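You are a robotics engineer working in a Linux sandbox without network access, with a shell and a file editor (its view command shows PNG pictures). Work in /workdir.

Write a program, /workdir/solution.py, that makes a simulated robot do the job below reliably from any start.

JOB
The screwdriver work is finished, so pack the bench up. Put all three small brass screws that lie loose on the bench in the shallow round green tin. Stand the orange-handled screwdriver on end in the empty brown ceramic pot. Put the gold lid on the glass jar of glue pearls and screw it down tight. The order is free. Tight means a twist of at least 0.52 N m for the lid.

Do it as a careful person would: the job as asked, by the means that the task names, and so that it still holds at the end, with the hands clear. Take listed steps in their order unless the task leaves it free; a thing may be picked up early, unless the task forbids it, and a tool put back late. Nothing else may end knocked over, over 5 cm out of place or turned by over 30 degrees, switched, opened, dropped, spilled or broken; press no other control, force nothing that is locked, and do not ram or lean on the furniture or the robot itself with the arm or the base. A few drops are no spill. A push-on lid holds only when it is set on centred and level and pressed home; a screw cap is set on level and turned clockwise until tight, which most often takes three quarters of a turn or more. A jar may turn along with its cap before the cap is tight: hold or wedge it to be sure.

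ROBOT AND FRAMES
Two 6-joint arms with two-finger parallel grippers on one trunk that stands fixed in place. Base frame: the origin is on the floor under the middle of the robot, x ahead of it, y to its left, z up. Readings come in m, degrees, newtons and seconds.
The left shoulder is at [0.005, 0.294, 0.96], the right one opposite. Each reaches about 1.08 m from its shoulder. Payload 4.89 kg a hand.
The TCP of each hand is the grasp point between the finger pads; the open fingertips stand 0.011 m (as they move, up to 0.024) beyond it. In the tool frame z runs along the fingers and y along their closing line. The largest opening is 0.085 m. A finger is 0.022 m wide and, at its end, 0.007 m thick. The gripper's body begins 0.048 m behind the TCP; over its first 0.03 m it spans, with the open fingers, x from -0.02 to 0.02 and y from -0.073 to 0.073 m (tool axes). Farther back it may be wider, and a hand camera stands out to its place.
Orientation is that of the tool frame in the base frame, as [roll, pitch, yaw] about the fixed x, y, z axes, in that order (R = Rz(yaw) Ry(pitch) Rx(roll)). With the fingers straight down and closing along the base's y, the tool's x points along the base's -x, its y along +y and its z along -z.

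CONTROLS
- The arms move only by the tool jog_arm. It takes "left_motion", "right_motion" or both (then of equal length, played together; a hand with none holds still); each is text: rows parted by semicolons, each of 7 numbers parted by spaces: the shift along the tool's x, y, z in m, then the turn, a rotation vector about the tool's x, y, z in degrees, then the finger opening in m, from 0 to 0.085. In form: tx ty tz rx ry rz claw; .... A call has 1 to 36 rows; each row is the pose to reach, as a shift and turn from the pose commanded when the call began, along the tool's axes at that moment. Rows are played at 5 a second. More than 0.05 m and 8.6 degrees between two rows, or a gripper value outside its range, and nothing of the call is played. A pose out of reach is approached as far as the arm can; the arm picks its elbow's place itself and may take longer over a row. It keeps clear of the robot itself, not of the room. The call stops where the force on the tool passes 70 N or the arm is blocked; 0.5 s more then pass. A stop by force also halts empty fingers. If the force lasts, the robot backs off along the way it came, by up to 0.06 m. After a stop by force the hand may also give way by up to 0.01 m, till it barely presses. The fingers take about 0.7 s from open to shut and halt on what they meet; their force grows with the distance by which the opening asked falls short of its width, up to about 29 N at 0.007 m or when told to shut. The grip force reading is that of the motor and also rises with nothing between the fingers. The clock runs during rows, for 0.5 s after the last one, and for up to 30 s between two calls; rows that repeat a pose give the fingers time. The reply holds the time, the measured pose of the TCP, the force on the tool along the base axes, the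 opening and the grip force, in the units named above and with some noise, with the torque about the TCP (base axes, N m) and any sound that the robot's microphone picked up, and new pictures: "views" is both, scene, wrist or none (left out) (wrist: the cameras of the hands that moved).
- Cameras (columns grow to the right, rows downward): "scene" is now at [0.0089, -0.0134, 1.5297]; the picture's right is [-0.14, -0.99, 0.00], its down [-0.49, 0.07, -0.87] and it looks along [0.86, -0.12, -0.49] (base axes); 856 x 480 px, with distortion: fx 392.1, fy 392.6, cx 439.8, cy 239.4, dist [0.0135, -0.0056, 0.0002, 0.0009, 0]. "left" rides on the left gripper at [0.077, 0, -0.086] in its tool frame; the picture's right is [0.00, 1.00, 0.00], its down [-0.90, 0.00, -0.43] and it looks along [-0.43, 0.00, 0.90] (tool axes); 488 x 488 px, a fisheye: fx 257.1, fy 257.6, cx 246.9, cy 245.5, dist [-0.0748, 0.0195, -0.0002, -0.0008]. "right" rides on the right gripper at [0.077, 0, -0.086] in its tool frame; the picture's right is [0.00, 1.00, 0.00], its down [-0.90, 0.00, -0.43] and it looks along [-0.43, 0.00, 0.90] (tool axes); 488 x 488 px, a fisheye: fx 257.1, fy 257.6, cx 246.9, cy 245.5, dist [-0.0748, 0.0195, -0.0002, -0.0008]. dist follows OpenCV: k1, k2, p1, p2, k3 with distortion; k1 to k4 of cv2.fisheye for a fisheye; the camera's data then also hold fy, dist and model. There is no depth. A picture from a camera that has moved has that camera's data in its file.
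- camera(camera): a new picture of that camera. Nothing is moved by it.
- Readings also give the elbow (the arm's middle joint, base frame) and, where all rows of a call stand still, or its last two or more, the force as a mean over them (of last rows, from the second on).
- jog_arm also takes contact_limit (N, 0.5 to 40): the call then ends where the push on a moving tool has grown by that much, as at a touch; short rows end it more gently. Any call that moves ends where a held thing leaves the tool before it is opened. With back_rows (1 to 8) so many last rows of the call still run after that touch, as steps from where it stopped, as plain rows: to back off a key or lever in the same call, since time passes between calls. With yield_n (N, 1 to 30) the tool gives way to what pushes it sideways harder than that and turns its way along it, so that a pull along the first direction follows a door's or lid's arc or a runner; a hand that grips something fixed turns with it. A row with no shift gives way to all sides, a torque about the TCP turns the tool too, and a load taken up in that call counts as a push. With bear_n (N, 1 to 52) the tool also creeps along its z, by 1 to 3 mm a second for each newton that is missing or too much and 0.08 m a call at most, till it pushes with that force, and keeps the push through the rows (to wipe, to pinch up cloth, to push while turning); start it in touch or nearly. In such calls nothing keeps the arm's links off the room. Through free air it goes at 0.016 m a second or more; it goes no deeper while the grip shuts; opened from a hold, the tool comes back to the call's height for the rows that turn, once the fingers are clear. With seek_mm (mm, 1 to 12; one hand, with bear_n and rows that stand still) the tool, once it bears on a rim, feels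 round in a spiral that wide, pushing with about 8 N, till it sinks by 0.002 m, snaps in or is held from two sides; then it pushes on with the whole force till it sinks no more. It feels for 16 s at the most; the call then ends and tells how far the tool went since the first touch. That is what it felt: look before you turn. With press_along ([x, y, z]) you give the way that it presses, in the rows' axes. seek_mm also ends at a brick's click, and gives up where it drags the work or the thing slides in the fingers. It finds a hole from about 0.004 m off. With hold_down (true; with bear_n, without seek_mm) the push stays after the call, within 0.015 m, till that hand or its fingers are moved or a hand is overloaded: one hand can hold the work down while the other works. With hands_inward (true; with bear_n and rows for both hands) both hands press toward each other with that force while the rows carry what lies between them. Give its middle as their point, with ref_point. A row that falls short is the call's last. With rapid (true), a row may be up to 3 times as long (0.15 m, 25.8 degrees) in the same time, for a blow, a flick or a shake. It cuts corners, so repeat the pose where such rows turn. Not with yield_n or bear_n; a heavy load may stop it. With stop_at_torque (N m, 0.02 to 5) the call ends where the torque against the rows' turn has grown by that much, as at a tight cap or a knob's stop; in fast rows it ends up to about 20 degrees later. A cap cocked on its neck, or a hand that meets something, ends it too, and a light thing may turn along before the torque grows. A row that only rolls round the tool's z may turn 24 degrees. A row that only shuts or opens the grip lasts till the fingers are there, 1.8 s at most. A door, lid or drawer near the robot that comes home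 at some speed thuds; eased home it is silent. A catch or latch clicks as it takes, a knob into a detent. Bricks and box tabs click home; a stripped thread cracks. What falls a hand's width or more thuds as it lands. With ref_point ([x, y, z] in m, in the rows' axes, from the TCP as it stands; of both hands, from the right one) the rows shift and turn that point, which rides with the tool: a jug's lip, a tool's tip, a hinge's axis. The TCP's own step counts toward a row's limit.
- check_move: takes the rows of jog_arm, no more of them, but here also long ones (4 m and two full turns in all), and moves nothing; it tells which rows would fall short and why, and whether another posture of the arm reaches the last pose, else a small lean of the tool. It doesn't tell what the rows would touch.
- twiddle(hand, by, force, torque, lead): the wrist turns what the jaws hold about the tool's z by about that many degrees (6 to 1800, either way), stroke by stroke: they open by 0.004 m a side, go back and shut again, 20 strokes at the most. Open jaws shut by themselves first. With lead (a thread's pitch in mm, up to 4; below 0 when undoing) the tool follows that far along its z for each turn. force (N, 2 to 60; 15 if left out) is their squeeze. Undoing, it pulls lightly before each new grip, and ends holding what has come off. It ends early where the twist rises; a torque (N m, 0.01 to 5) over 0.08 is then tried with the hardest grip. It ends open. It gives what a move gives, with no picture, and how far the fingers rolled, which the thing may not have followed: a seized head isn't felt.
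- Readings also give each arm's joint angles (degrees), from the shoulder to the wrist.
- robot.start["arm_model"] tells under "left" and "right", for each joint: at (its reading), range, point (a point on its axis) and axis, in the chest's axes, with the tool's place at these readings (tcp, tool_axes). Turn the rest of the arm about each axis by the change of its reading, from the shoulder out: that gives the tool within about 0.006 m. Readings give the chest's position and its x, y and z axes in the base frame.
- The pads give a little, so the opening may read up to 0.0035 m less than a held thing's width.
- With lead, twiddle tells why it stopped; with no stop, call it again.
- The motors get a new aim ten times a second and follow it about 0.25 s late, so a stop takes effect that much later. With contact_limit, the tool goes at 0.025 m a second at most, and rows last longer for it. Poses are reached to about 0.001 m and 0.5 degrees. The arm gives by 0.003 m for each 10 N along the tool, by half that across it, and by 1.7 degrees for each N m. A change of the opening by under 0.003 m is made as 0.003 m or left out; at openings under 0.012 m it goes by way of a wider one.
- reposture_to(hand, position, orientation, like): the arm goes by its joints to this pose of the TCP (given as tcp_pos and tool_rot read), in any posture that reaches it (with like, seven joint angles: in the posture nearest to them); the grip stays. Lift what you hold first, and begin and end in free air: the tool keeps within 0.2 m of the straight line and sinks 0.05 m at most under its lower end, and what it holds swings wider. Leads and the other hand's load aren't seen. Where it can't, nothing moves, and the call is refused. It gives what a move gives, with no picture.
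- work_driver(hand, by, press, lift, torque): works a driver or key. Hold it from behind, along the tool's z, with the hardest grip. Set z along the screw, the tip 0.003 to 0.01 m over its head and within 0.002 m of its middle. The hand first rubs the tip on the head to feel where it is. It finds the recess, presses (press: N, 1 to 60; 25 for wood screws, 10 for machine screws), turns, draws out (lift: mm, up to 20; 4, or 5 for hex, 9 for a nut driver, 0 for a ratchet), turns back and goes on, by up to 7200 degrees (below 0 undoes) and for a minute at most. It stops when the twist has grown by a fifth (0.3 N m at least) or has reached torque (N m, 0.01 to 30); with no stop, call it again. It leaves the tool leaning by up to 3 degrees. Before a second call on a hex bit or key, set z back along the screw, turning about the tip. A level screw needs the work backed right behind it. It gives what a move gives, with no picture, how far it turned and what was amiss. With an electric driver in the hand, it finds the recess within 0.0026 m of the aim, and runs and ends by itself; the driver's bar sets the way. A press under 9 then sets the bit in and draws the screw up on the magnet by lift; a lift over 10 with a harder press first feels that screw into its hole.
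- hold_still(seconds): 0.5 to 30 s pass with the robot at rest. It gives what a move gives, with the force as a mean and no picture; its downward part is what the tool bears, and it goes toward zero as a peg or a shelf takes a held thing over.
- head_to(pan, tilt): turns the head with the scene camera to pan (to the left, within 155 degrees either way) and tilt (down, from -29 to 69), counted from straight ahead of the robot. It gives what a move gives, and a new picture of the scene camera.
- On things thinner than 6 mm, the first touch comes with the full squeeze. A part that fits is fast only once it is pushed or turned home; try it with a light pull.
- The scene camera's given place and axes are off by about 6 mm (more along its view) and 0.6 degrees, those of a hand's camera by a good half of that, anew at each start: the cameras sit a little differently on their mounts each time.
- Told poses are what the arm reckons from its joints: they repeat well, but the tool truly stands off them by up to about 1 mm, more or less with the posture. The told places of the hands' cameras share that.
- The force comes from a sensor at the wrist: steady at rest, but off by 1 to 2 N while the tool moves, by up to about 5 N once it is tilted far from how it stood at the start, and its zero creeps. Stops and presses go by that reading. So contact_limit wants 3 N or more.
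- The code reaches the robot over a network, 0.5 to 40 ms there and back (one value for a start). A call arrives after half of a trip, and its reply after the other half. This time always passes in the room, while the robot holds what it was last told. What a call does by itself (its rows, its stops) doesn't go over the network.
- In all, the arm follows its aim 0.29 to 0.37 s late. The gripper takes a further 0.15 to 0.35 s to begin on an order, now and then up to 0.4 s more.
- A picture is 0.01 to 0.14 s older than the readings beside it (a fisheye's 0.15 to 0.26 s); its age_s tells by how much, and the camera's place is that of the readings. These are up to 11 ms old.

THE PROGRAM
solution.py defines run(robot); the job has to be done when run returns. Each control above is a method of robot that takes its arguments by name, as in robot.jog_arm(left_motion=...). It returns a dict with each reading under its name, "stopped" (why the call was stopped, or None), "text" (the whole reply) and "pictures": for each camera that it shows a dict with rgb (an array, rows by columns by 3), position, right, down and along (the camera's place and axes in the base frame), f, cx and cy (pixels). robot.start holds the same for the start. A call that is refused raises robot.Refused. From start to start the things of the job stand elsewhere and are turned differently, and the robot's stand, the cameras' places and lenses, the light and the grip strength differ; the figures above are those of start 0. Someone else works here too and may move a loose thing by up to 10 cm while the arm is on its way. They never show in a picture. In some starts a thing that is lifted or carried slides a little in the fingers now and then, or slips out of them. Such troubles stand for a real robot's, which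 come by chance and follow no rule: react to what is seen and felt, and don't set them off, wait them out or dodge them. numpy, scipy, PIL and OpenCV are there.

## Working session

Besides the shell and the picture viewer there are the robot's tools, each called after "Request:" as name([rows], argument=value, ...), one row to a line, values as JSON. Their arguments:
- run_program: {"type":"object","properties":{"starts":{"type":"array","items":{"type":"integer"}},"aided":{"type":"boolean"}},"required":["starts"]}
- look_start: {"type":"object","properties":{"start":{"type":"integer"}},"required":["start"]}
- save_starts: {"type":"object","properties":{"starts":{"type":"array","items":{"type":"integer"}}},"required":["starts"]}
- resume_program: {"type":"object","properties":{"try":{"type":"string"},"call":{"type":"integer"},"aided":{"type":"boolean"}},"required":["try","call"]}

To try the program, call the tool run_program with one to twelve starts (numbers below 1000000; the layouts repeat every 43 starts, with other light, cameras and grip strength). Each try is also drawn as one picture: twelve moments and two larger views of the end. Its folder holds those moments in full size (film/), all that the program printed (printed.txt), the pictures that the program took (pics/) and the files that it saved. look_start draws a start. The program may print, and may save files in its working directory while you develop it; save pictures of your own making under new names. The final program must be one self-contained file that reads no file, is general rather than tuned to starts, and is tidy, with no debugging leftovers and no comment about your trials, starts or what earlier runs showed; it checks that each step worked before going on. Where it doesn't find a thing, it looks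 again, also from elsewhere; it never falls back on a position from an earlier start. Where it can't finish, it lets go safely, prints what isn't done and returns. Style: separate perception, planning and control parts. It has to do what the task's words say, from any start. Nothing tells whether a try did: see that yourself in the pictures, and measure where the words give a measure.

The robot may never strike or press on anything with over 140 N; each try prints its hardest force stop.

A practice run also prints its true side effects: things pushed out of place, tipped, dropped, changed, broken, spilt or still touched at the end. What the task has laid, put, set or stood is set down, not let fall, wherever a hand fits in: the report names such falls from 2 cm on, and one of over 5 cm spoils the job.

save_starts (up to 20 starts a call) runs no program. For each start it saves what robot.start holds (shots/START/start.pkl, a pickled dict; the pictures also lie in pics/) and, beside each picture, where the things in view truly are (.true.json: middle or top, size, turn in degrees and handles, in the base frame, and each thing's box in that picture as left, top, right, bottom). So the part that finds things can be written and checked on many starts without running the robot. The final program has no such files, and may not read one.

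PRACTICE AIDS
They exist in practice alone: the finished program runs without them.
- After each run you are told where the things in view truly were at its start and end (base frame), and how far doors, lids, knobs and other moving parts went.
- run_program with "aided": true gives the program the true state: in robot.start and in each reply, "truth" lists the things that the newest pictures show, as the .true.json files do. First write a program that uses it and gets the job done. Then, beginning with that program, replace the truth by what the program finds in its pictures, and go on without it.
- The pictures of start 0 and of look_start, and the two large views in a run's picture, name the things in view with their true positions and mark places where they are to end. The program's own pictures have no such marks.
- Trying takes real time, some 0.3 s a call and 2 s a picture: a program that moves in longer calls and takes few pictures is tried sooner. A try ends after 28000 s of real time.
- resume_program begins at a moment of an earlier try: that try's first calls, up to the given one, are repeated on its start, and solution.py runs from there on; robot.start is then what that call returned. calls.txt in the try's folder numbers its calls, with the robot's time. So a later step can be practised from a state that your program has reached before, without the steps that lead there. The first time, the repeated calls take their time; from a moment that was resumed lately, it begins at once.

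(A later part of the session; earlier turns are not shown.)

```bash
cd /workdir && ls && ls runs | tail -20 && wc -l src/*.py && python3 dev/brief.py 022
```

```text
build.sh
dev
pics
runs
shots
solution.py
src
start0
014_start1
015_start0
015_start12
015_start2
015_start3
015_start4
015_start5
016_start12
017_start3
018_start3
019_start12
020_start1
020_start25
021_start1
022_start12
022_start28
022_start3
022_start5
022_start6
022_start9
   16 src/00_head.py
  123 src/10_geometry.py
   41 src/15_shapes.py
  138 src/20_view.py
   60 src/21_calib.py
  209 src/22_kinds.py
  186 src/24_bench.py
  114 src/30_arm.py
  137 src/38_grasps.py
  227 src/40_planner.py
  170 src/50_control.py
  267 src/60_worker.py
  111 src/70_job.py
 1799 total
== 022_start3
  tin0/0; LOAD screw pic 11  [-1. -0. -3.] tilt 1; tin1/129; LOAD screw pic 14  [ 3. -0. -2.] tilt 2; tin2/289; screw h59 l0 r0 c1.6; tin3/460; move jar; jar p19 fit0.74 e4; LOAD lid pic 21  [ 4. -1. -1.] tilt 0; seat1292; seat1209; twist 0.78; move jar; 
  !! call 164 pic 23: no hand can take the jar where it belongs
   move jar; move jar; 
  !! call 174 pic 24: no hand can take the jar where it belongs
   move jar; 
  !! call 194 pic 33: no hand can take the jar where it belongs
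   move jar; move jar; 
  !! call 204 pic 34: no hand can take the jar where it belongs
   move jar; 
  !! call 225 pic 43: no hand can take the jar where it belongs
   move jar; jar p44 fit0.42 e2; move jar; 
  !! call 235 pic 44: no hand can take the jar where it belongs
   move jar; 
  !! call 255 pic 53: no hand can take the jar where it belongs
   move jar; move jar; 
  !! call 265 pic 54: no hand can take the jar where it belongs
   b372; b93; c548; move jar; jar p68 fit0.48 e2; grip 27
== 022_start5
  tin0/0; 
  !! call 31 pic 10: the fingers shut to 0.0000 m, which is not the screw
   tin0/0; LOAD screw pic 22  [-3. -1.  1.] tilt 129; tin1/112; tin2/265; screw h-78 l16 r0 c2.0; 
  !! call 86 pic 27: the screw does not show where it was expected {'screw': [([0.763, -0.498, 0.944], 9), ([0.782, -0.47, 0.943], 80)], 'tin': [([0.771, -0.483, 0.945], 0)], 'screwdriver': [([0.674, 0.063, 0.95], 0)], 'pot': [([0.825, -0.094, 0.977], 0)], 'jar': [([0.802, 0.029, 0.989], 0)]}
   tin2/256; screw h81 l8 r-5 c8.3; screw h86 l8 r-5 c8.2; 
  !! call 117 pic 38: the fingers shut to 0.0000 m, which is not the screw
   tin2/260; screw h172 l-40 r0 c5.0; 
  !! call 143 pic 49: the screw does not show where it was expected {'screw': [([0.763, -0.498, 0.944], 9)], 'tin': [([0.771, -0.483, 0.945], 0)], 'screwdriver': [([0.674, 0.063, 0.95], 0)], 'pot': [([0.825, -0.094, 0.977], 0)], 'jar': [([0.802, 0.029, 0.989], 0)]}
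   move jar; seat1291; seat1294; seat1289; seat1204; twist 0.73; move jar; b380; b18; c501; tin2/261; screw h76 l0 r0 c1.6; 
  !! call 323 pic 70: the screw does not show where it was expected {'screw': [([0.763, -0.498, 0.944], 9), ([0.946, -0.264, 0.94], 27)], 'tin': [([0.771, -0.483, 0.945], 0)], 'screwdriver': [([0.805, -0.106, 1.036], 113)], 'pot': [([0.826, -0.094, 0.977], 0)], 'jar': [([0.802, 0.028, 0.989], 0)], 'lid': [([0.802, 0.028, 1.039], 0)]}
   c0; c0; c791; c839; c0; c795; c839; c882; c785; tin2/264; screw h-16 l16 r0 c4.8; 
  !! call 348 pic 81: the screw does not show where it was expected {'screw': [([0.763, -0.498, 0.944], 9), ([0.946, -0.264, 0.94], 27), ([0.782, -0.47, 0.943], 80)], 'tin': [([0.771, -0.483, 0.945], 0)], 'screwdriver': [([0.805, -0.106, 1.036], 113)], 'pot': [([0.826, -0.094, 0.977], 0)], 'jar': [([0.802, 0.028, 0.989], 0)]}
   c0; c0; c838; c794; c0; c0; c802; c893; c745; tin2/266; 
  !! call 371 pic 91: no hand can take the screw where it belongs
   
  !! call 371 pic 91: no hand can take the screw where it belongs
   c0; c591; c790; c808; c0; c771; c814; c872; c790; tin2/264; screw h71 l-8 r-5 c2.7; 
  !! call 396 pic 102: the screw does not show where it was expected {'screw': [([0.763, -0.498, 0.944], 9), ([0.782, -0.47, 0.943], 80)], 'tin': [([0.771, -0.483, 0.945], 0)], 'screwdriver': [([0.805, -0.106, 1.036], 113)], 'pot': [([0.826, -0.094, 0.977], 0)], 'jar': [([0.802, 0.028, 0.989], 0)]}
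   grip 35
== 022_start6
  tin0/0; tin1/116; tin2/289; screw h2 l-8 r5 c2.4; screw h2 l-8 r5 c2.1; tin2/349; screw h-101 l0 r0 c1.6; 
  !! call 70 pic 19: the screw does not show where it was expected {'tin': [([0.653, -0.46, 0.945], 0)], 'screw': [([0.655, -0.443, 0.944], 7), ([0.639, -0.454, 0.949], 23)], 'screwdriver': [([0.609, 0.131, 0.95], 0)], 'pot': [([0.771, -0.17, 0.977], 0)], 'jar': [([0.677, -0.047, 0.989], 0)]}
   tin3/368; seat1215; twist 0.74; b349; b0; c394; grip 28
== 022_start9
  tin0/0; tin1/119; tin2/298; tin3/484; LOAD lid pic 20  [3. 0. 1.] tilt 0; seat1307; seat1303; seat1303; seat1225; twist 0.78; driver h-86 l-25 r11 c1.9; b373; b1; c443; grip 31
== 022_start12
  tin0/0; tin1/119; tin2/279; screw h4 l0 r0 c3.3; screw h2 l0 r0 c3.2; LOAD screw pic 17  [-3.  1. -1.] tilt 28; tin3/436; move jar; seat1214; twist 0.79; move jar; b380; b6; c464; grip 44
== 022_start28
  tin0/0; LOAD screw pic 11  [-4.  1. -1.] tilt 2; tin1/128; tin2/281; screw h-149 l-40 r-5 c8.3; screw h-151 l-40 r0 c8.2; 
  !! call 59 pic 16: the fingers met something on their way to the screw
   tin2/279; screw h16 l32 r5 c15.7; 
  !! call 84 pic 27: the screw does not show where it was expected {'screw': [([1.026, -0.1, 0.94], 9), ([0.704, -0.336, 0.944], 9), ([0.688, -0.304, 0.944], 27)], 'tin': [([0.694, -0.321, 0.945], 0)], 'screwdriver': [([0.653, 0.192, 0.95], 0)], 'pot': [([0.656, -0.136, 0.977], 0)], 'jar': [([0.691, -0.005, 0.989], 0)]}
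   tin2/278; screw h176 l-48 r-5 c18.3; screw p38 fit0.46 e456; 
  !! call 109 pic 38: no hand can take the screw where it belongs
   
  !! call 109 pic 38: no hand can take the screw where it belongs
   tin2/276; screw h-70 l8 r0 c1.7; 
  !! call 134 pic 49: the screw does not show where it was expected {'screw': [([1.026, -0.1, 0.94], 9), ([0.704, -0.336, 0.944], 9), ([0.688, -0.304, 0.944], 27)], 'tin': [([0.694, -0.321, 0.945], 0)], 'screwdriver': [([0.653, 0.192, 0.95], 0)], 'pot': [([0.656, -0.136, 0.977], 0)], 'jar': [([0.691, -0.005, 0.989], 0)]}
   seat1270; seat1206; seat1271; seat1206; seat1237; seat1205; twist 0.73; b361; b0; c606; tin2/275; screw h-25 l0 r10 c4.6; screw p68 fit0.52 e316; screw h-25 l0 r10 c4.3; 
  !! call 332 pic 68: the fingers shut to 0.0000 m, which is not the screw
   c512; c0; c0; c867; c1021; c947; c850; c1123; c774; tin2/278; screw h-154 l-40 r5 c12.2; screw h-151 l-32 r10 c12.0; 
  !! call 361 pic 79: the fingers met something on their way to the screw
   c814; c0; c2; c917; c905; c0; c701; c1084; c893; tin2/275; 
  !! call 384 pic 89: no hand can take the screw where it belongs
   
  !! call 384 pic 89: no hand can take the screw where it belongs
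   c817; c0; c66; c901; c956; c899; c1099; c1154; c781; tin2/270; 
  !! call 407 pic 99: no hand can take the screw where it belongs
   
  !! call 407 pic 99: no hand can take the screw where it belongs
   grip 26
```

```bash
cd /workdir && cat src/00_head.py src/10_geometry.py src/15_shapes.py src/20_view.py src/21_calib.py
```

```text
"""Packs up the bench: screws into the tin, screwdriver into the pot, lid tight on the glue jar.

The file has five parts: geometry, perception (pictures to a model of the bench), planning (that
model to reachable, collision-free poses), control (poses to robot calls) and the job itself.
Lengths are in metres, angles in degrees, positions in the robot's base frame.
"""
import itertools
import math
from collections import Counter
from dataclasses import dataclass, replace

import cv2
import numpy as np
from scipy import ndimage, optimize
from scipy.spatial.transform import Rotation


# ======================================================================================
# Geometry
# ======================================================================================

FORWARD, LEFT, UP = np.eye(3)


class Trouble(Exception):
    """A step did not work out; the job puts itself in order and tries again."""


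class OutOfReach(Trouble):
    """No hand can do what a step needs."""


def unit(vector):
    return np.asarray(vector, float) / np.linalg.norm(vector)


def wrap(angle):
    return (angle + 180.0) % 360.0 - 180.0


def direction(heading):
    """Level unit vector(s) at the given heading(s)."""
    angle = np.radians(heading)
    return np.stack([np.cos(angle), np.sin(angle), np.zeros_like(angle)], axis=-1)


def heading_of(vector):
    return math.degrees(math.atan2(vector[1], vector[0]))


def apart(a, b):
    """Level distance between two points."""
    return math.hypot(a[0] - b[0], a[1] - b[1])


def at_height(point, z):
    return np.array([point[0], point[1], z])


def turn(axis, angle):
    return Rotation.from_rotvec(unit(axis) * angle, degrees=True).as_matrix()


def tool_axes(heading, lean=0.0, roll=0.0):
    """Fingers down, closing across `heading`, the camera on the side that faces away from it.

    `lean` swings the fingers toward the heading, `roll` swings them to its left.
    """
    angles = np.stack(np.broadcast_arrays(180.0 - roll, lean, heading + 180.0), axis=-1)
    return Rotation.from_euler("xyz", angles, degrees=True).as_matrix()


def make_pose(position, axes):
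    """One pose, or a stack of them."""
    position = np.asarray(position, float)
    pose = np.zeros(np.broadcast_shapes(position.shape[:-1], axes.shape[:-2]) + (4, 4))
    pose[..., :3, :3], pose[..., :3, 3], pose[..., 3, 3] = axes, position, 1.0
    return pose


def level_pose(position, heading):
    return make_pose(position, turn(UP, heading))


def pose_holding(point, axes, local):
    """The pose with these axes that brings the tool-frame point `local` to `point`."""
    return make_pose(point - np.einsum("...ij,...j->...i", axes, local), axes)


def shifted(pose, shift):
    return make_pose(pose[..., :3, 3] + shift, pose[..., :3, :3])


def backed(pose, distance):
    """The pose drawn back along its own z."""
    return shifted(pose, -distance * pose[..., :3, 2])


def rolled(pose, angle):
    """The pose turned about its own z: clockwise from above when the fingers point down."""
    return make_pose(pose[:3, 3], pose[:3, :3] @ turn(UP, angle))


def roll_between(a, b):
    """How far pose `b` is rolled from pose `a`."""
    return heading_of(a[:3, :3].T @ b[:3, 0])


def transform(pose, points):
    return np.asarray(points) @ np.swapaxes(pose[..., :3, :3], -1, -2) + pose[..., None, :3, 3]


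def combinations_of(*choices):
    """All combinations of the choices, as one flat array for each of them."""
    return [values.ravel() for values in np.meshgrid(*map(np.asarray, choices), indexing="ij")]


def pose_gap(a, b):
    """Distance and angle between two poses."""
    cosine = (np.trace(a[:3, :3].T @ b[:3, :3]) - 1) / 2
    return np.linalg.norm(b[:3, 3] - a[:3, 3]), math.degrees(math.acos(np.clip(cosine, -1, 1)))


def straight(start, end, step=0.03, swing=6.0):
    """Evenly spaced poses on the straight way from `start` (left out) to `end`."""
    length, angle = pose_gap(start, end)
    count = max(1, math.ceil(length / step), math.ceil(angle / swing))
    share = np.arange(1, count + 1)[:, None] / count
    rotation = Rotation.from_matrix(start[:3, :3].T @ end[:3, :3]).as_rotvec()
    poses = np.tile(np.eye(4), (count, 1, 1))
    poses[:, :3, :3] = start[:3, :3] @ Rotation.from_rotvec(share * rotation).as_matrix()
    poses[:, :3, 3] = start[:3, 3] + share * (end[:3, 3] - start[:3, 3])
    return poses


def balls_along(start, end, radius, count):
    """Rows of (x, y, z, radius) for balls strung from `start` to `end`."""
    return np.column_stack([np.linspace(start, end, count), np.full(count, radius)])



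OPEN = 0.085
CAMERA_PLACE = np.array([0.077, 0.0, -0.086])
CAMERA_AXES = np.column_stack([LEFT, unit([-0.90, 0.0, -0.43]), unit([-0.43, 0.0, 0.90])])
IMAGE_CIRCLE = 264


def fingertip(opening):
    """How far the fingertips stand beyond the TCP; they advance as the fingers close."""
    return float(np.interp(opening, [0.015, 0.03, 0.045, 0.058, 0.07, 0.085],
                           [0.0242, 0.0234, 0.0215, 0.0191, 0.0157, 0.0107]))


def finger_balls(opening):
    """The two pads and their backing, as balls in the tool frame."""
    tip, half = fingertip(opening), opening / 2
    parts = []
    for side in (-1, 1):
        pad, back = side * (half + 0.0035), side * (half + 0.007)
        for x in (-0.0075, 0.0, 0.0075):
            parts.append(balls_along([x, pad, tip - 0.0035], [x, pad, tip - 0.012], 0.0037, 2))
        for x in (-0.0045, 0.0045):
            parts.append(balls_along([x, back, tip - 0.012], [x, back, tip - 0.034], 0.007, 4))
    return np.vstack(parts)


def hand_balls(opening):
    """Linkages, body and camera, as balls in the tool frame."""
    tip, half = fingertip(opening), opening / 2
    parts = [balls_along([0, 0, -0.11], [0, 0, -0.20], 0.042, 5),
             balls_along([0.035, 0, -0.105], [0.06, 0, -0.10], 0.013, 2),
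             [[0, 0, -0.08, 0.031], [-0.032, 0, -0.095, 0.02], [0.081, 0, -0.096, 0.023]]]
    for side in (-1, 1):
        parts.append([[0, side * 0.02, -0.066, 0.019], [0, side * 0.022, -0.09, 0.023]])
        for x in (-0.007, 0.007):
            parts.append(balls_along([x, side * (half + 0.02), tip - 0.05],
                                     [x, side * (0.054 + 0.1 * half), -0.074 - 0.3 * half], 0.012, 4))
            parts.append(balls_along([x, side * (half + 0.008), tip - 0.046],
                                     [x, side * 0.02, -0.06], 0.011, 3))
    return np.vstack(parts)


# ======================================================================================
# Perception
# ======================================================================================

ROUGH_BENCH_HEIGHT = 0.935
TIN_FLOOR = 0.004
POT_FLOOR = 0.006
SCREW_AREA = 0.00014


def ramp(values, low, high):
    return np.clip((values - low) / (high - low), 0.0, 1.0).astype(np.float32)


def blur(image, sigma):
    return cv2.GaussianBlur(image.astype(np.float32), (0, 0), sigma)


def shrink(mask, cells):
    return cv2.erode(mask.astype(np.uint8), np.ones((2 * cells + 1,) * 2, np.uint8)) > 0


def peak(score):
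    """Index of the largest value, to a fraction of a cell, and that value."""
    top = np.array(np.unravel_index(np.argmax(score), score.shape))
    index = top.astype(float)
    for axis, step in enumerate(np.eye(2, dtype=int)):
        if 0 < top[axis] < score.shape[axis] - 1:
            before, at, after = (score[tuple(top + k * step)] for k in (-1, 0, 1))
            index[axis] += 0.5 * (after - before) / (2 * at - before - after + 1e-9)
    return index, float(score[tuple(top)])


@dataclass(frozen=True)
class Grid:
    """A level raster over the bench: rows run along x, columns along y."""
    corner: tuple
    shape: tuple
    cell: float

    @classmethod
    def between(cls, low, high, cell):
        return cls((low[0], low[1]), tuple(round((high[i] - low[i]) / cell) + 1 for i in (0, 1)), cell)

    @classmethod
    def around(cls, point, radius, cell):
        return cls.between(np.subtract(point[:2], radius), np.add(point[:2], radius), cell)

    def with_cell(self, cell):
        return Grid.between(self.corner, self.place(np.subtract(self.shape, 1), 0.0), cell)

    def place(self, index, z):
        level = np.asarray(index, float) * self.cell + self.corner
        return np.concatenate([level, np.full(level.shape[:-1] + (1,), z)], axis=-1)

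    def index(self, points):
        return (np.asarray(points)[..., :2] - self.corner) / self.cell

    def points(self, z):
        return self.place(np.moveaxis(np.indices(self.shape), 0, -1), z)


class Lens:
    """A hand camera's fisheye optics, and how its true mount differs from the told one."""

    def __init__(self, picture):
        self.focal = np.array([picture["f"], picture["fy"]])
        self.centre = np.array([picture["cx"], picture["cy"]])
        self.bend = [*picture["dist"][3::-1], 1.0]
        self.mount = np.zeros(6)

    def _spread(self, angle):
        return angle * np.polyval(self.bend, angle ** 2)

    def pixels(self, local):
        aside = np.hypot(local[..., 0], local[..., 1]) + 1e-9
        scale = self._spread(np.arctan2(aside, local[..., 2])) / aside
        return local[..., :2] * scale[..., None] * self.focal + self.centre

    def rays(self, pixels):
        flat = (np.asarray(pixels, float) - self.centre) / self.focal
        spread, angles = np.linalg.norm(flat, axis=-1, keepdims=True) + 1e-9, np.linspace(0, 1.2, 400)
        angle = np.interp(spread, self._spread(angles), angles)
        return np.concatenate([flat / spread * np.sin(angle), np.cos(angle)], axis=-1)


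class View:
    """One picture, with the parts masked out that show the robot's own hand.

    Three of its tones are log ratios to the bench's colour, which takes out exposure and colour
    cast: lighter, redder (red over green) and yellower (green over blue). The fourth marks glare.
    """

    def __init__(self, picture, lens, opening):
        self.lens = lens
        self.told = make_pose(picture["position"], np.column_stack(
            [picture["right"], picture["down"], picture["along"]]))
        red, green, blue = np.moveaxis(np.log(picture["rgb"].astype(np.float32) + 8.0), -1, 0)
        self.clear = np.ones(red.shape, np.uint8)
        self._mask_hand(opening)
        tones = np.dstack([(red + green + blue) / 3, red - green, green - blue])
        wooden = (self.clear > 0) & (red > green + 0.04) & (green > blue + 0.08) & (green > math.log(55))
        tones -= np.median(tones[wooden if wooden.any() else self.clear > 0], axis=0)
        self.tones = np.dstack([tones, ramp(np.minimum(red, green), math.log(235), math.log(252))])

    def _mask_hand(self, opening):
        rows, columns = np.indices(self.clear.shape)
        self.clear[np.hypot(columns - self.lens.centre[0], rows - self.lens.centre[1]) > IMAGE_CIRCLE] = 0
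        balls = np.vstack([finger_balls(opening), hand_balls(opening)])
        local = (balls[:, :3] - CAMERA_PLACE) @ CAMERA_AXES
        for centre, radius in zip(local, balls[:, 3]):
            distance = np.linalg.norm(centre)
            if centre[2] > 0.4 * distance and distance > 2 * radius:
                size = self.lens.focal[0] * math.asin((radius + 0.002) / distance)
                cv2.circle(self.clear, tuple(int(v) for v in self.lens.pixels(centre)), int(size), 0, -1)

    @property
    def pose(self):
        mount = self.lens.mount
        return self.told @ make_pose(mount[:3], Rotation.from_rotvec(mount[3:]).as_matrix())

    def pixels(self, points):
        pose = self.pose
        return self.lens.pixels((points - pose[:3, 3]) @ pose[:3, :3])

    def sample(self, points):
        """The tones seen at a two-dimensional array of points, and which of them are in sight."""
        where = self.pixels(points).astype(np.float32)
        return (cv2.remap(self.tones, where, None, cv2.INTER_LINEAR, borderMode=cv2.BORDER_REPLICATE),
                cv2.remap(self.clear, where, None, cv2.INTER_NEAREST) > 0)

    def trust(self, points):
        """How much this view counts at the points: most where it looks steeply and from near by."""
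        sight = self.pose[:3, 3] - points
        distance = np.linalg.norm(sight, axis=-1)
        return (np.maximum(sight[..., 2], 0.0) / distance) ** 3 * (0.25 / distance) ** 2


def match_specks(views, grid, level, half=10, reach=14):
    """Specks of the bench top that show in two views: the views' numbers and the specks' rays."""
    points, plans = grid.points(level), []
    for view in views:
        tones, seen = view.sample(points)
        grey, eye = tones[..., 0], view.pose[:3, 3]
        seen &= np.linalg.norm(points - eye, axis=-1) < 1.5 * (eye[2] - level)
        calm = shrink(seen & (np.abs(blur(grey, 3) - blur(grey, 12)) < 0.12), half)
        plans.append((blur(grey, 1) - blur(grey, 5), calm))
    numbers, rays, size = [], [], half + reach
    for pair in itertools.combinations(range(len(views)), 2):
        (first, calm), (second, also_calm) = (plans[number] for number in pair)
        usable = np.pad((calm & also_calm)[size:-size, size:-size], size).astype(np.uint8)
        corners = cv2.goodFeaturesToTrack(first, 60, 0.03, 12, mask=usable, blockSize=5)
        for column, row in [] if corners is None else corners[:, 0].astype(int):
            index, likeness = peak(cv2.matchTemplate(
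                second[row - size:row + size + 1, column - size:column + size + 1],
                first[row - half:row + half + 1, column - half:column + half + 1], cv2.TM_CCOEFF_NORMED))
            if likeness > 0.7:
                places = grid.place([(row, column), index - reach + (row, column)], level)
                numbers.append(pair)
                rays.append([(place - views[number].pose[:3, 3]) @ views[number].pose[:3, :3]
                             for number, place in zip(pair, places)])
    return np.array(numbers, int).reshape(-1, 2), np.array(rays).reshape(-1, 2, 3)


def calibrate(views, grid, level):
    """Corrects the cameras' mounts until the views agree on the specks; returns the bench's height.

    Each view may also stand off by a little on its own, as the arm does from posture to posture.
    """
    numbers, rays = match_specks(views, grid, level)
    lenses = list(dict.fromkeys(view.lens for view in views))
    owner = [lenses.index(view.lens) for view in views]
    told = np.array([view.told for view in views])
    spread = np.concatenate([[0.001], np.tile([0.003] * 3 + [0.005] * 3, len(lenses)),
                             np.full(3 * len(views), 0.0005)])

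    def unpack(guess):
        rise, mounts, offsets = np.split(guess * spread, [1, 1 + 6 * len(lenses)])
        return level + rise[0], mounts.reshape(-1, 6), offsets.reshape(-1, 3)

    def gaps(guess):
        height, mounts, offsets = unpack(guess)
        eyes = told[:, :3, 3] + np.einsum("vij,vj->vi", told[:, :3, :3], mounts[owner, :3]) + offsets
        axes = told[:, :3, :3] @ Rotation.from_rotvec(mounts[owner, 3:]).as_matrix()
        sight = np.einsum("mkij,mkj->mki", axes[numbers], rays)
        hits = eyes[numbers] + sight * (height - eyes[numbers][..., 2:]) / sight[..., 2:]
        return hits[:, 0, :2] - hits[:, 1, :2]

    guess = np.zeros(len(spread))
    for tolerance in (0.008, 0.004, 0.002, 0.001, 0.0007, 0.0007):
        weights = 1 / (1 + np.sum(gaps(guess) ** 2, axis=1, keepdims=True) / tolerance ** 2) / 0.0005
        guess = optimize.least_squares(lambda x: np.concatenate([(gaps(x) * weights).ravel(), x]), guess).x
    height, mounts, _ = unpack(guess)
    for lens, mount in zip(lenses, mounts):
        lens.mount = mount
    return height
```

```bash
cd /workdir && cat src/22_kinds.py src/24_bench.py
```

```text
def green_cue(tones, cell):
    return ramp(-tones[..., 1], 0.16, 0.3)


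def gold_cue(tones, cell):
    yellow = ramp(tones[..., 2], 0.04, 0.22) * ramp(-tones[..., 1], -0.14, -0.06)
    return np.maximum(yellow, tones[..., 3])


def hollow_cue(tones, cell):
    """Brown and in deep shade, with the shade's edge brought out."""
    light = tones[..., 0]
    shade = (ramp(-light, 0.3, 0.9) + ramp(blur(light, 0.003 / cell) - light, -0.12, 0.12)) / 2
    return shade * ramp(-np.abs(blur(tones[..., 1], 0.002 / cell)), -0.2, -0.1)


def orange_cue(tones, cell):
    return ramp(tones[..., 1], 0.1, 0.22)


def rubber_cue(tones, cell):
    return ramp(-tones[..., 2], 0.06, 0.14) * ramp(-tones[..., 0], 0.1, 0.35)


def speck_cue(tones, cell):
    """Whatever stands out from the surface around it in shade or hue."""
    coarse = cv2.resize(tones, None, fx=cell / 0.005, fy=cell / 0.005, interpolation=cv2.INTER_AREA)
    around = cv2.resize(cv2.medianBlur(coarse, 5), tones.shape[1::-1])
    light, _, yellow, _ = np.moveaxis(tones - around, -1, 0)
    return ramp(np.hypot(light / 0.4, yellow / 0.17), 0.25, 1.0)


def brass_cue(tones, cell):
    """Specks with some yellow close by; the glints amid them are filled in."""
    window = np.ones((2 * round(0.0016 / cell) + 1,) * 2, np.uint8)
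    yellow = cv2.dilate(blur(tones[..., 2], 0.001 / cell) + tones[..., 3], window)
    return cv2.morphologyEx(speck_cue(tones, cell), cv2.MORPH_CLOSE, window) * ramp(yellow, -0.05, 0.05)


def clutter_cue(tones, cell):
    """Whatever is not plain bench top."""
    light, red, yellow, _ = np.moveaxis(tones, -1, 0)
    foreign = np.maximum(ramp(np.hypot(red, yellow), 0.08, 0.16), ramp(-light, 0.6, 1.0))
    return np.maximum(speck_cue(tones, cell), foreign)


def merge(views, grid, z, cues):
    """Each cue on the level plane at height z, averaged over the views."""
    points = grid.points(z)
    totals, weights = np.zeros((len(cues), *grid.shape), np.float32), np.full(grid.shape, 0.01, np.float32)
    for view in views:
        tones, seen = view.sample(points)
        weight = view.trust(points) * shrink(seen, 2)
        totals += [weight * cue(tones, grid.cell) for cue in cues]
        weights += weight
    return dict(zip(cues, totals / weights))


@dataclass(frozen=True)
class Round:
    """A kind of upright round thing: its size, and the rings of a cue that mark it at some height.

    Each band is (inner radius, outer radius, weight). A full fit scores about 1.
    """
    name: str
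    radius: float
    height: float
    hollow: bool
    marked_at: float
    cue: object
    bands: tuple
    least_fit: float

    def distance(self, local):
        aside = np.hypot(local[..., 0], local[..., 1]) - self.radius
        aside, above = np.abs(aside + 0.002) - 0.002 if self.hollow else aside, local[..., 2] - self.height
        return np.hypot(np.maximum(aside, 0), np.maximum(above, 0)) + np.minimum(np.maximum(aside, above), 0)

    def balls(self):
        ring = direction(np.arange(0.0, 360.0, 30.0)) * (self.radius - 0.007)
        heights = np.linspace(0.007, self.height - 0.007, math.ceil(self.height / 0.03))
        return np.array([[x, y, z, 0.007] for x, y, _ in ring for z in heights])

    def _fits(self, views, grid, level):
        half = math.ceil(max(outer for _, outer, _ in self.bands) / grid.cell) + 1
        radius = np.hypot(*np.mgrid[-half:half + 1, -half:half + 1]) * grid.cell
        rings = [ramp(np.minimum(radius - inner, outer - radius), -grid.cell / 2, grid.cell / 2)
                 for inner, outer, _ in self.bands]
        kernel = sum(ring / ring.sum() * weight for ring, (*_, weight) in zip(rings, self.bands))
        points = grid.points(level + self.marked_at)
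        total, weights = np.zeros(grid.shape), np.full(grid.shape, 0.01)
        for view in views:
            tones, seen = view.sample(points)
            in_sight = cv2.filter2D(seen.astype(np.float32), -1, np.abs(kernel) / np.abs(kernel).sum())
            weight = view.trust(points) * ramp(in_sight, 0.5, 0.9) ** 2
            fit = cv2.filter2D(self.cue(tones, grid.cell) * seen, -1, kernel) / np.maximum(in_sight, 0.7)
            total, weights = total + weight * fit, weights + weight
        return total / weights

    def sightings(self, views, area, level, allowed):
        """Yields the best place for such a thing among the allowed cells, and the fit there."""
        rough = area.place(peak(self._fits(views, area, level) * allowed)[0], level)
        close = Grid.around(rough, self.radius + 0.025, 0.0005)
        nearby = np.linalg.norm(close.points(level) - rough, axis=-1) < 0.008
        index, fit = peak(self._fits(views, close, level) * nearby)
        yield level_pose(close.place(index, level), 0.0), fit


@dataclass(frozen=True)
class Patch:
    """A strip on both sides of a long thing's axis, from `start` to `end` as seen from its middle."""
    cue: object
    start: float
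    end: float
    outer: float
    inner: float = 0.0

    def mean(self, marks, grid, middles, heading):
        """The cue's mean over the strip, for each of the places given for the thing's middle."""
        along = np.linspace(self.start, self.end, 11)[1::2, None, None] * direction(heading)
        across = np.linspace(self.inner, self.outer, 5)[1::2, None] * direction(heading + 90.0)
        offsets = (along + np.vstack([-across, across])).reshape(-1, 3)
        where = grid.index(middles[:, None] + offsets)[..., ::-1].astype(np.float32)
        return cv2.remap(marks[self.cue], where, None, cv2.INTER_LINEAR).mean(axis=1)


@dataclass(frozen=True)
class Long:
    """A kind of long thing that lies flat: patches that must show their cue, and some that must not.

    `spine` lists (place along the axis, radius); `blank` pairs each patch with its weight.
    """
    name: str
    length: float
    axis_height: float
    spine: tuple
    marked: tuple
    blank: tuple
    least_fit: float

    def balls(self):
        return np.array([[along, 0.0, self.axis_height, radius] for along, radius in self.spine])

    def distance(self, local):
        return np.min([np.linalg.norm(local - ball[:3], axis=-1) - ball[3] for ball in self.balls()], axis=0)

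    def _fits(self, marks, grid, middles, headings):
        fits = []
        for heading in headings:
            marked = [patch.mean(marks, grid, middles, heading) for patch in self.marked]
            spoilt = sum(weight * patch.mean(marks, grid, middles, heading) for patch, weight in self.blank)
            fits.append((np.mean(marked, axis=0) + np.min(marked, axis=0)) / 2 - spoilt)
        return np.array(fits)

    def sightings(self, views, area, level, allowed):
        """Yields places for such a thing among the allowed cells, the best first, and their fits."""
        patches = self.marked + tuple(patch for patch, _ in self.blank)
        marks = merge(views, area, level + self.axis_height, list({patch.cue for patch in patches}))
        marks = {cue: mark * allowed for cue, mark in marks.items()}
        promise = marks[next(patch.cue for patch in self.marked if patch.start < 0 < patch.end)].ravel()
        strongest = np.argsort(promise)[-30000:]
        middles = area.points(level).reshape(-1, 3)[strongest[promise[strongest] > 0.25]]
        if not len(middles):
            return
        step = math.degrees(0.005 / self.length)
        headings = np.arange(0.0, 360.0, step)
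        fits = self._fits(marks, area, middles, headings)
        while len(middles):
            row, column = np.unravel_index(np.argmax(fits), fits.shape)
            places = Grid.around(middles[column], 0.003, 0.0005).points(level).reshape(-1, 3)
            turns = headings[row] + np.linspace(-step, step, 13)
            fine = self._fits(marks, area, places, turns)
            row, column = np.unravel_index(np.argmax(fine), fine.shape)
            frame = level_pose(places[column], turns[row])
            yield frame, float(fine[row, column])
            local = transform(np.linalg.inv(frame), area.points(level + self.axis_height))
            taken = (np.abs(local[..., 0]) < self.length / 2 + 0.002) & (np.abs(local[..., 1]) < 0.005)
            marks = {cue: mark * ~taken for cue, mark in marks.items()}
            along, across, _ = transform(np.linalg.inv(frame), middles).T
            others = np.hypot(along / 0.8, across / 0.3) > self.length
            middles, fits = middles[others], fits[:, others]


TIN = Round("tin", 0.044, 0.02, True, 0.02, green_cue,
            ((0.0, 0.038, 0.3), (0.038, 0.044, 0.7), (0.044, 0.05, -0.7), (0.05, 0.06, -0.3)), 0.45)
POT = Round("pot", 0.03, 0.085, True, 0.085, hollow_cue,
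            ((0.0, 0.023, 0.4), (0.023, 0.026, 0.9), (0.026, 0.029, -1.3)), 0.5)
JAR = Round("jar", 0.034, 0.108, False, 0.092, gold_cue,
            ((0.021, 0.0255, -0.7), (0.0258, 0.0288, 1.4), (0.029, 0.034, -0.7)), 0.33)
LID = Round("lid", 0.029, 0.015, False, 0.013, gold_cue,
            ((0.0, 0.025, 0.4), (0.025, 0.0285, 0.6), (0.0285, 0.032, -0.6), (0.032, 0.04, -0.4)), 0.38)
SHUT_JAR = replace(LID, name="jar", radius=0.034, height=0.115, marked_at=0.111)
FULL_POT = replace(POT, radius=0.04, height=0.21, hollow=False)
DRIVER = Long("screwdriver", 0.204, 0.0155,
              ((-0.087, 0.015), (-0.07, 0.017), (-0.053, 0.017), (-0.036, 0.015), (-0.022, 0.0135),
               (-0.01, 0.0135), *((along, 0.005) for along in np.linspace(0.01, 0.098, 9))),
              (Patch(orange_cue, -0.102, -0.086, 0.013), Patch(rubber_cue, -0.085, -0.024, 0.013),
               Patch(orange_cue, -0.023, 0.001, 0.0125), Patch(speck_cue, 0.005, 0.1, 0.0025)),
              ((Patch(orange_cue, -0.084, -0.026, 0.02), 0.3), (Patch(orange_cue, 0.003, 0.012, 0.016), 0.3),
               (Patch(speck_cue, 0.02, 0.1, 0.012, 0.007), 0.4)), 0.33)
SCREW = Long("screw", 0.029, 0.004, ((-0.011, 0.0035), (-0.004, 0.0035), (0.003, 0.004), (0.01, 0.006)),
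             (Patch(brass_cue, -0.013, -0.006, 0.0018), Patch(brass_cue, -0.006, 0.001, 0.0022),
              Patch(brass_cue, 0.001, 0.008, 0.0024), Patch(brass_cue, 0.008, 0.013, 0.0045)),
             ((Patch(clutter_cue, -0.016, 0.004, 0.009, 0.0055), 0.45),
              (Patch(clutter_cue, 0.004, 0.016, 0.011, 0.0075), 0.45),
              (Patch(clutter_cue, -0.024, -0.017, 0.004), 0.35), (Patch(clutter_cue, 0.017, 0.024, 0.004), 0.35),
              (Patch(clutter_cue, -0.025, 0.025, 0.022, 0.011), 0.6)), 0.2)


@dataclass(eq=False)
class Thing:
    """One thing of the job. Its frame lies under its middle, x along its axis (toward a tip or head)."""
    kind: object
    frame: np.ndarray
    fit: float = 1.0

    @property
    def place(self):
        return self.frame[:3, 3]

    @property
    def heading(self):
        return heading_of(self.frame[:3, 0])

    @property
    def doubtful(self):
        """Stains and glints can pass for a screw with a poor fit."""
        return self.kind is SCREW and self.fit < 0.45

    def distance(self, points):
        return self.kind.distance(transform(np.linalg.inv(self.frame), points))


def sweep_heights(views, grid, level, tallest=0.1, step=0.003):
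    """For each cell, the height at which the views' edges fall together; 0 where none do."""
    heights, points, plans = np.arange(0.0, tallest, step), grid.points(level), []
    for view in views:
        tones, seen = view.sample(points)
        detail = blur(tones[..., 0], 0.001 / grid.cell) - blur(tones[..., 0], 0.004 / grid.cell)
        detail /= np.sqrt(blur(detail ** 2, 0.005 / grid.cell) + 0.04 ** 2)
        weight = np.sqrt(view.trust(points)) * shrink(seen, 3)
        plans.append(np.dstack([detail * weight, weight]).astype(np.float32))
    agreement = []
    for height in heights:
        layers = []
        for view, plan in zip(views, plans):
            eye = view.pose[:3, 3]
            scale = 1 - height / (eye[2] - level)
            toward_eye = np.column_stack([scale * np.eye(2), grid.index(eye)[::-1] * (1 - scale)])
            layers.append(cv2.warpAffine(plan, toward_eye, grid.shape[::-1]))
        pairs = blur(np.sum(layers, axis=0) ** 2 - np.sum(np.square(layers), axis=0), 0.006 / grid.cell)
        agreement.append(pairs[..., 0] / (pairs[..., 1] + 0.02))
    return np.where(np.max(agreement, axis=0) > 0.22, heights[np.argmax(agreement, axis=0)], 0.0)


def smooth_relief(heights, raised, cell):
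    """Drops crumbs, fills gaps, and gives each raised cell the median height of those around it."""
    raised = ndimage.binary_opening(raised, np.ones((3, 3)))
    window, median = round(0.04 / cell), np.zeros(heights.shape)
    count = ndimage.uniform_filter(raised.astype(float), window)
    for height in np.unique(heights[raised]):
        as_high = ndimage.uniform_filter((raised & (heights >= height)).astype(float), window)
        median[as_high > 0.5 * count + 1e-6] = height
    filled = ndimage.binary_fill_holes(ndimage.binary_closing(raised, np.ones((window // 3,) * 2)))
    pieces, _ = ndimage.label(filled)
    return median * filled * (np.bincount(pieces.ravel())[pieces] * cell ** 2 > 0.0006)


class Bench:
    """What is known of the bench: its top, the fixed clutter on it and the things of the job."""

    AREA = Grid.between((0.52, -0.72), (1.14, 0.56), 0.002)

    def __init__(self):
        self.level, self.edge = ROUGH_BENCH_HEIGHT, self.AREA.corner[0]
        self.relief = np.zeros(self.AREA.shape)
        self.things = []

    def all_of(self, kind):
        return [thing for thing in self.things if thing.kind.name == kind.name]

    def clearance(self, points, but=()):
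        """Distance from the points to the nearest thing of the job."""
        distances = [thing.distance(points) for thing in self.things if thing not in but and not thing.doubtful]
        return np.min(distances + [np.ones(points.shape[:-1])], axis=0)

    def covered(self, points, margin):
        """Which points of the top lie under or within `margin` of a thing other than a screw."""
        covered = np.zeros(points.shape[:-1], bool)
        for thing in self.things:
            if isinstance(thing.kind, Round):
                covered |= np.linalg.norm((points - thing.place)[..., :2], axis=-1) < thing.kind.radius + margin
            elif thing.kind is DRIVER:
                covered |= thing.distance(points + DRIVER.axis_height * UP) < margin
        return covered

    def relief_at(self, points):
        return ndimage.map_coordinates(self.relief, np.moveaxis(self.AREA.index(points), -1, 0), order=0)

    def pitfalls(self, points, but):
        """How bad it would be to drop something at the points: off the edge, into a vessel, among clutter."""
        harm = 3.0 * ramp(self.edge - points[..., 0], -0.05, 0.0) + 0.3 * (self.relief_at(points) > 0)
        for thing in self.things:
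            if isinstance(thing.kind, Round) and thing.kind is not TIN and thing not in but:
                aside = np.linalg.norm((points - thing.place)[..., :2], axis=-1) - thing.kind.radius
                harm += 3.0 * ramp(-aside, -0.04, -0.01)
        return harm

    def calibrate(self, views):
        self.level = calibrate(views, self.AREA.with_cell(0.001), self.level)

    def map_clutter(self, views):
        points, cell = self.AREA.points(self.level), self.AREA.cell
        clutter = merge(views, self.AREA, self.level, [clutter_cue])[clutter_cue]
        in_view = np.any([view.sample(points)[1] for view in views], axis=0)
        self.edge = points[np.argmax(np.median(np.where(in_view, clutter, 1.0), axis=1) < 0.3), 0, 0]
        heights = sweep_heights(views, self.AREA, self.level)
        raised = (heights > 0.005) & (blur(clutter, 0.006 / cell) > 0.22) & (points[..., 0] > self.edge + 0.03)
        self.relief = smooth_relief(heights, raised & ~self.covered(points, 0.015), cell)

    def sight(self, views, kind, near=None, within=0.0):
        """The things of this kind that the views show, anywhere or within a distance of a point."""
        if near is None:
            area = self.AREA.with_cell(0.001) if kind is SCREW else self.AREA
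        else:
            area = Grid.around(near, within + (DRIVER.length / 2 if kind is DRIVER else 0.06), 0.001)
        points = area.points(self.level)
        allowed = np.ones(area.shape, bool)
        if kind is SCREW:
            allowed = (points[..., 0] > self.edge + 0.002) & ~self.covered(points, 0.004)
        found = []
        for frame, fit in itertools.islice(kind.sightings(views, area, self.level, allowed), 10 if kind is SCREW else 1):
            on_top = kind is not SCREW or self.relief_at(frame[None, :3, 3])[0] < 0.015
            if fit > kind.least_fit and on_top and (near is None or apart(frame[:3, 3], near) < within):
                found.append(Thing(kind, frame, fit))
        return sorted(found, key=lambda thing: -thing.fit)

    def find_things(self, views, lifted):
        """Models the bench anew. `lifted` counts what has been taken up, and so may be in its place by now."""
        self.things = []
        tin, pot, jar, lid, driver = (self.sight(views, kind) for kind in (TIN, POT, JAR, LID, DRIVER))
        shut = self.sight(views, SHUT_JAR) if lifted[LID.name] else []
        if shut and (not lid or shut[0].fit > lid[0].fit):
            jar, lid = shut, []
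        if pot and lifted[DRIVER.name] and collar_shows(pot[0], views):
            pot[0].kind, driver = FULL_POT, []
        self.things = tin + pot + jar + lid + driver
        self.map_clutter(views)
        self.things += self.sight(views, SCREW)[:5]

    def relocate(self, thing, view):
        """Corrects a thing's place from a close view."""
        found = self.sight([view], thing.kind, thing.place, 0.018)
        if not found or found[0].fit < 0.33:
            raise Trouble(f"the {thing.kind.name} does not show where it was expected")
        thing.frame, thing.fit = found[0].frame, found[0].fit


def screws_in(tin, view):
    """How many screws lie in the tin, and points that cover them."""
    grid = Grid.around(tin.place, TIN.radius, 0.0005)
    points = grid.points(tin.place[2] + TIN_FLOOR + SCREW.axis_height)
    tones, seen = view.sample(points)
    eye = view.pose[:3, 3]
    at_rim = points + (eye - points) * (tin.place[2] + TIN.height - points[..., 2:]) / (eye[2] - points[..., 2:])
    inside = np.maximum(*(np.linalg.norm((p - tin.place)[..., :2], axis=-1) for p in (points, at_rim))) < 0.04
    brass = seen & inside & (blur(green_cue(tones, grid.cell), 1.5) < 0.5)
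    pieces, _ = ndimage.label(ndimage.binary_closing(brass, np.ones((5, 5))))
    shares = np.bincount(pieces.ravel()) * grid.cell ** 2 / SCREW_AREA
    shares[0] = 0.0
    return sum(max(1, round(share)) for share in shares if share > 0.3), points[shares[pieces] > 0.3][::5]


def orange_area(point, radius, view):
    """How much orange the view shows around a point, and what share of that spot is in sight."""
    toward = unit(view.pose[:3, 3] - point)
    across = unit(np.cross(toward, [0.01, 0.0, 1.0]))
    a, b = np.mgrid[-radius:radius:0.001, -radius:radius:0.001][..., None]
    tones, seen = view.sample(point + a * across + b * np.cross(toward, across))
    return np.sum(orange_cue(tones, 0.001) * seen) * 0.001 ** 2, seen.mean()


def collar_shows(pot, views):
    """Whether the screwdriver's orange collar shows in the pot's mouth."""
    mouth = pot.place + (POT.height + 0.013) * UP
    areas, in_sight = np.transpose([orange_area(mouth, 0.03, view) for view in views])
    distances = np.array([np.linalg.norm(view.pose[:3, 3] - mouth) for view in views])
    return np.average(areas, weights=(in_sight / distances) ** 4 + 1e-9) > 0.00015


def butt_shows(frame, view):
    """Whether the orange butt of a screwdriver with this frame shows in the view."""
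    return orange_area(transform(frame, [[-0.093, 0.0, DRIVER.axis_height]])[0], 0.014, view)[0] > 0.00012
```

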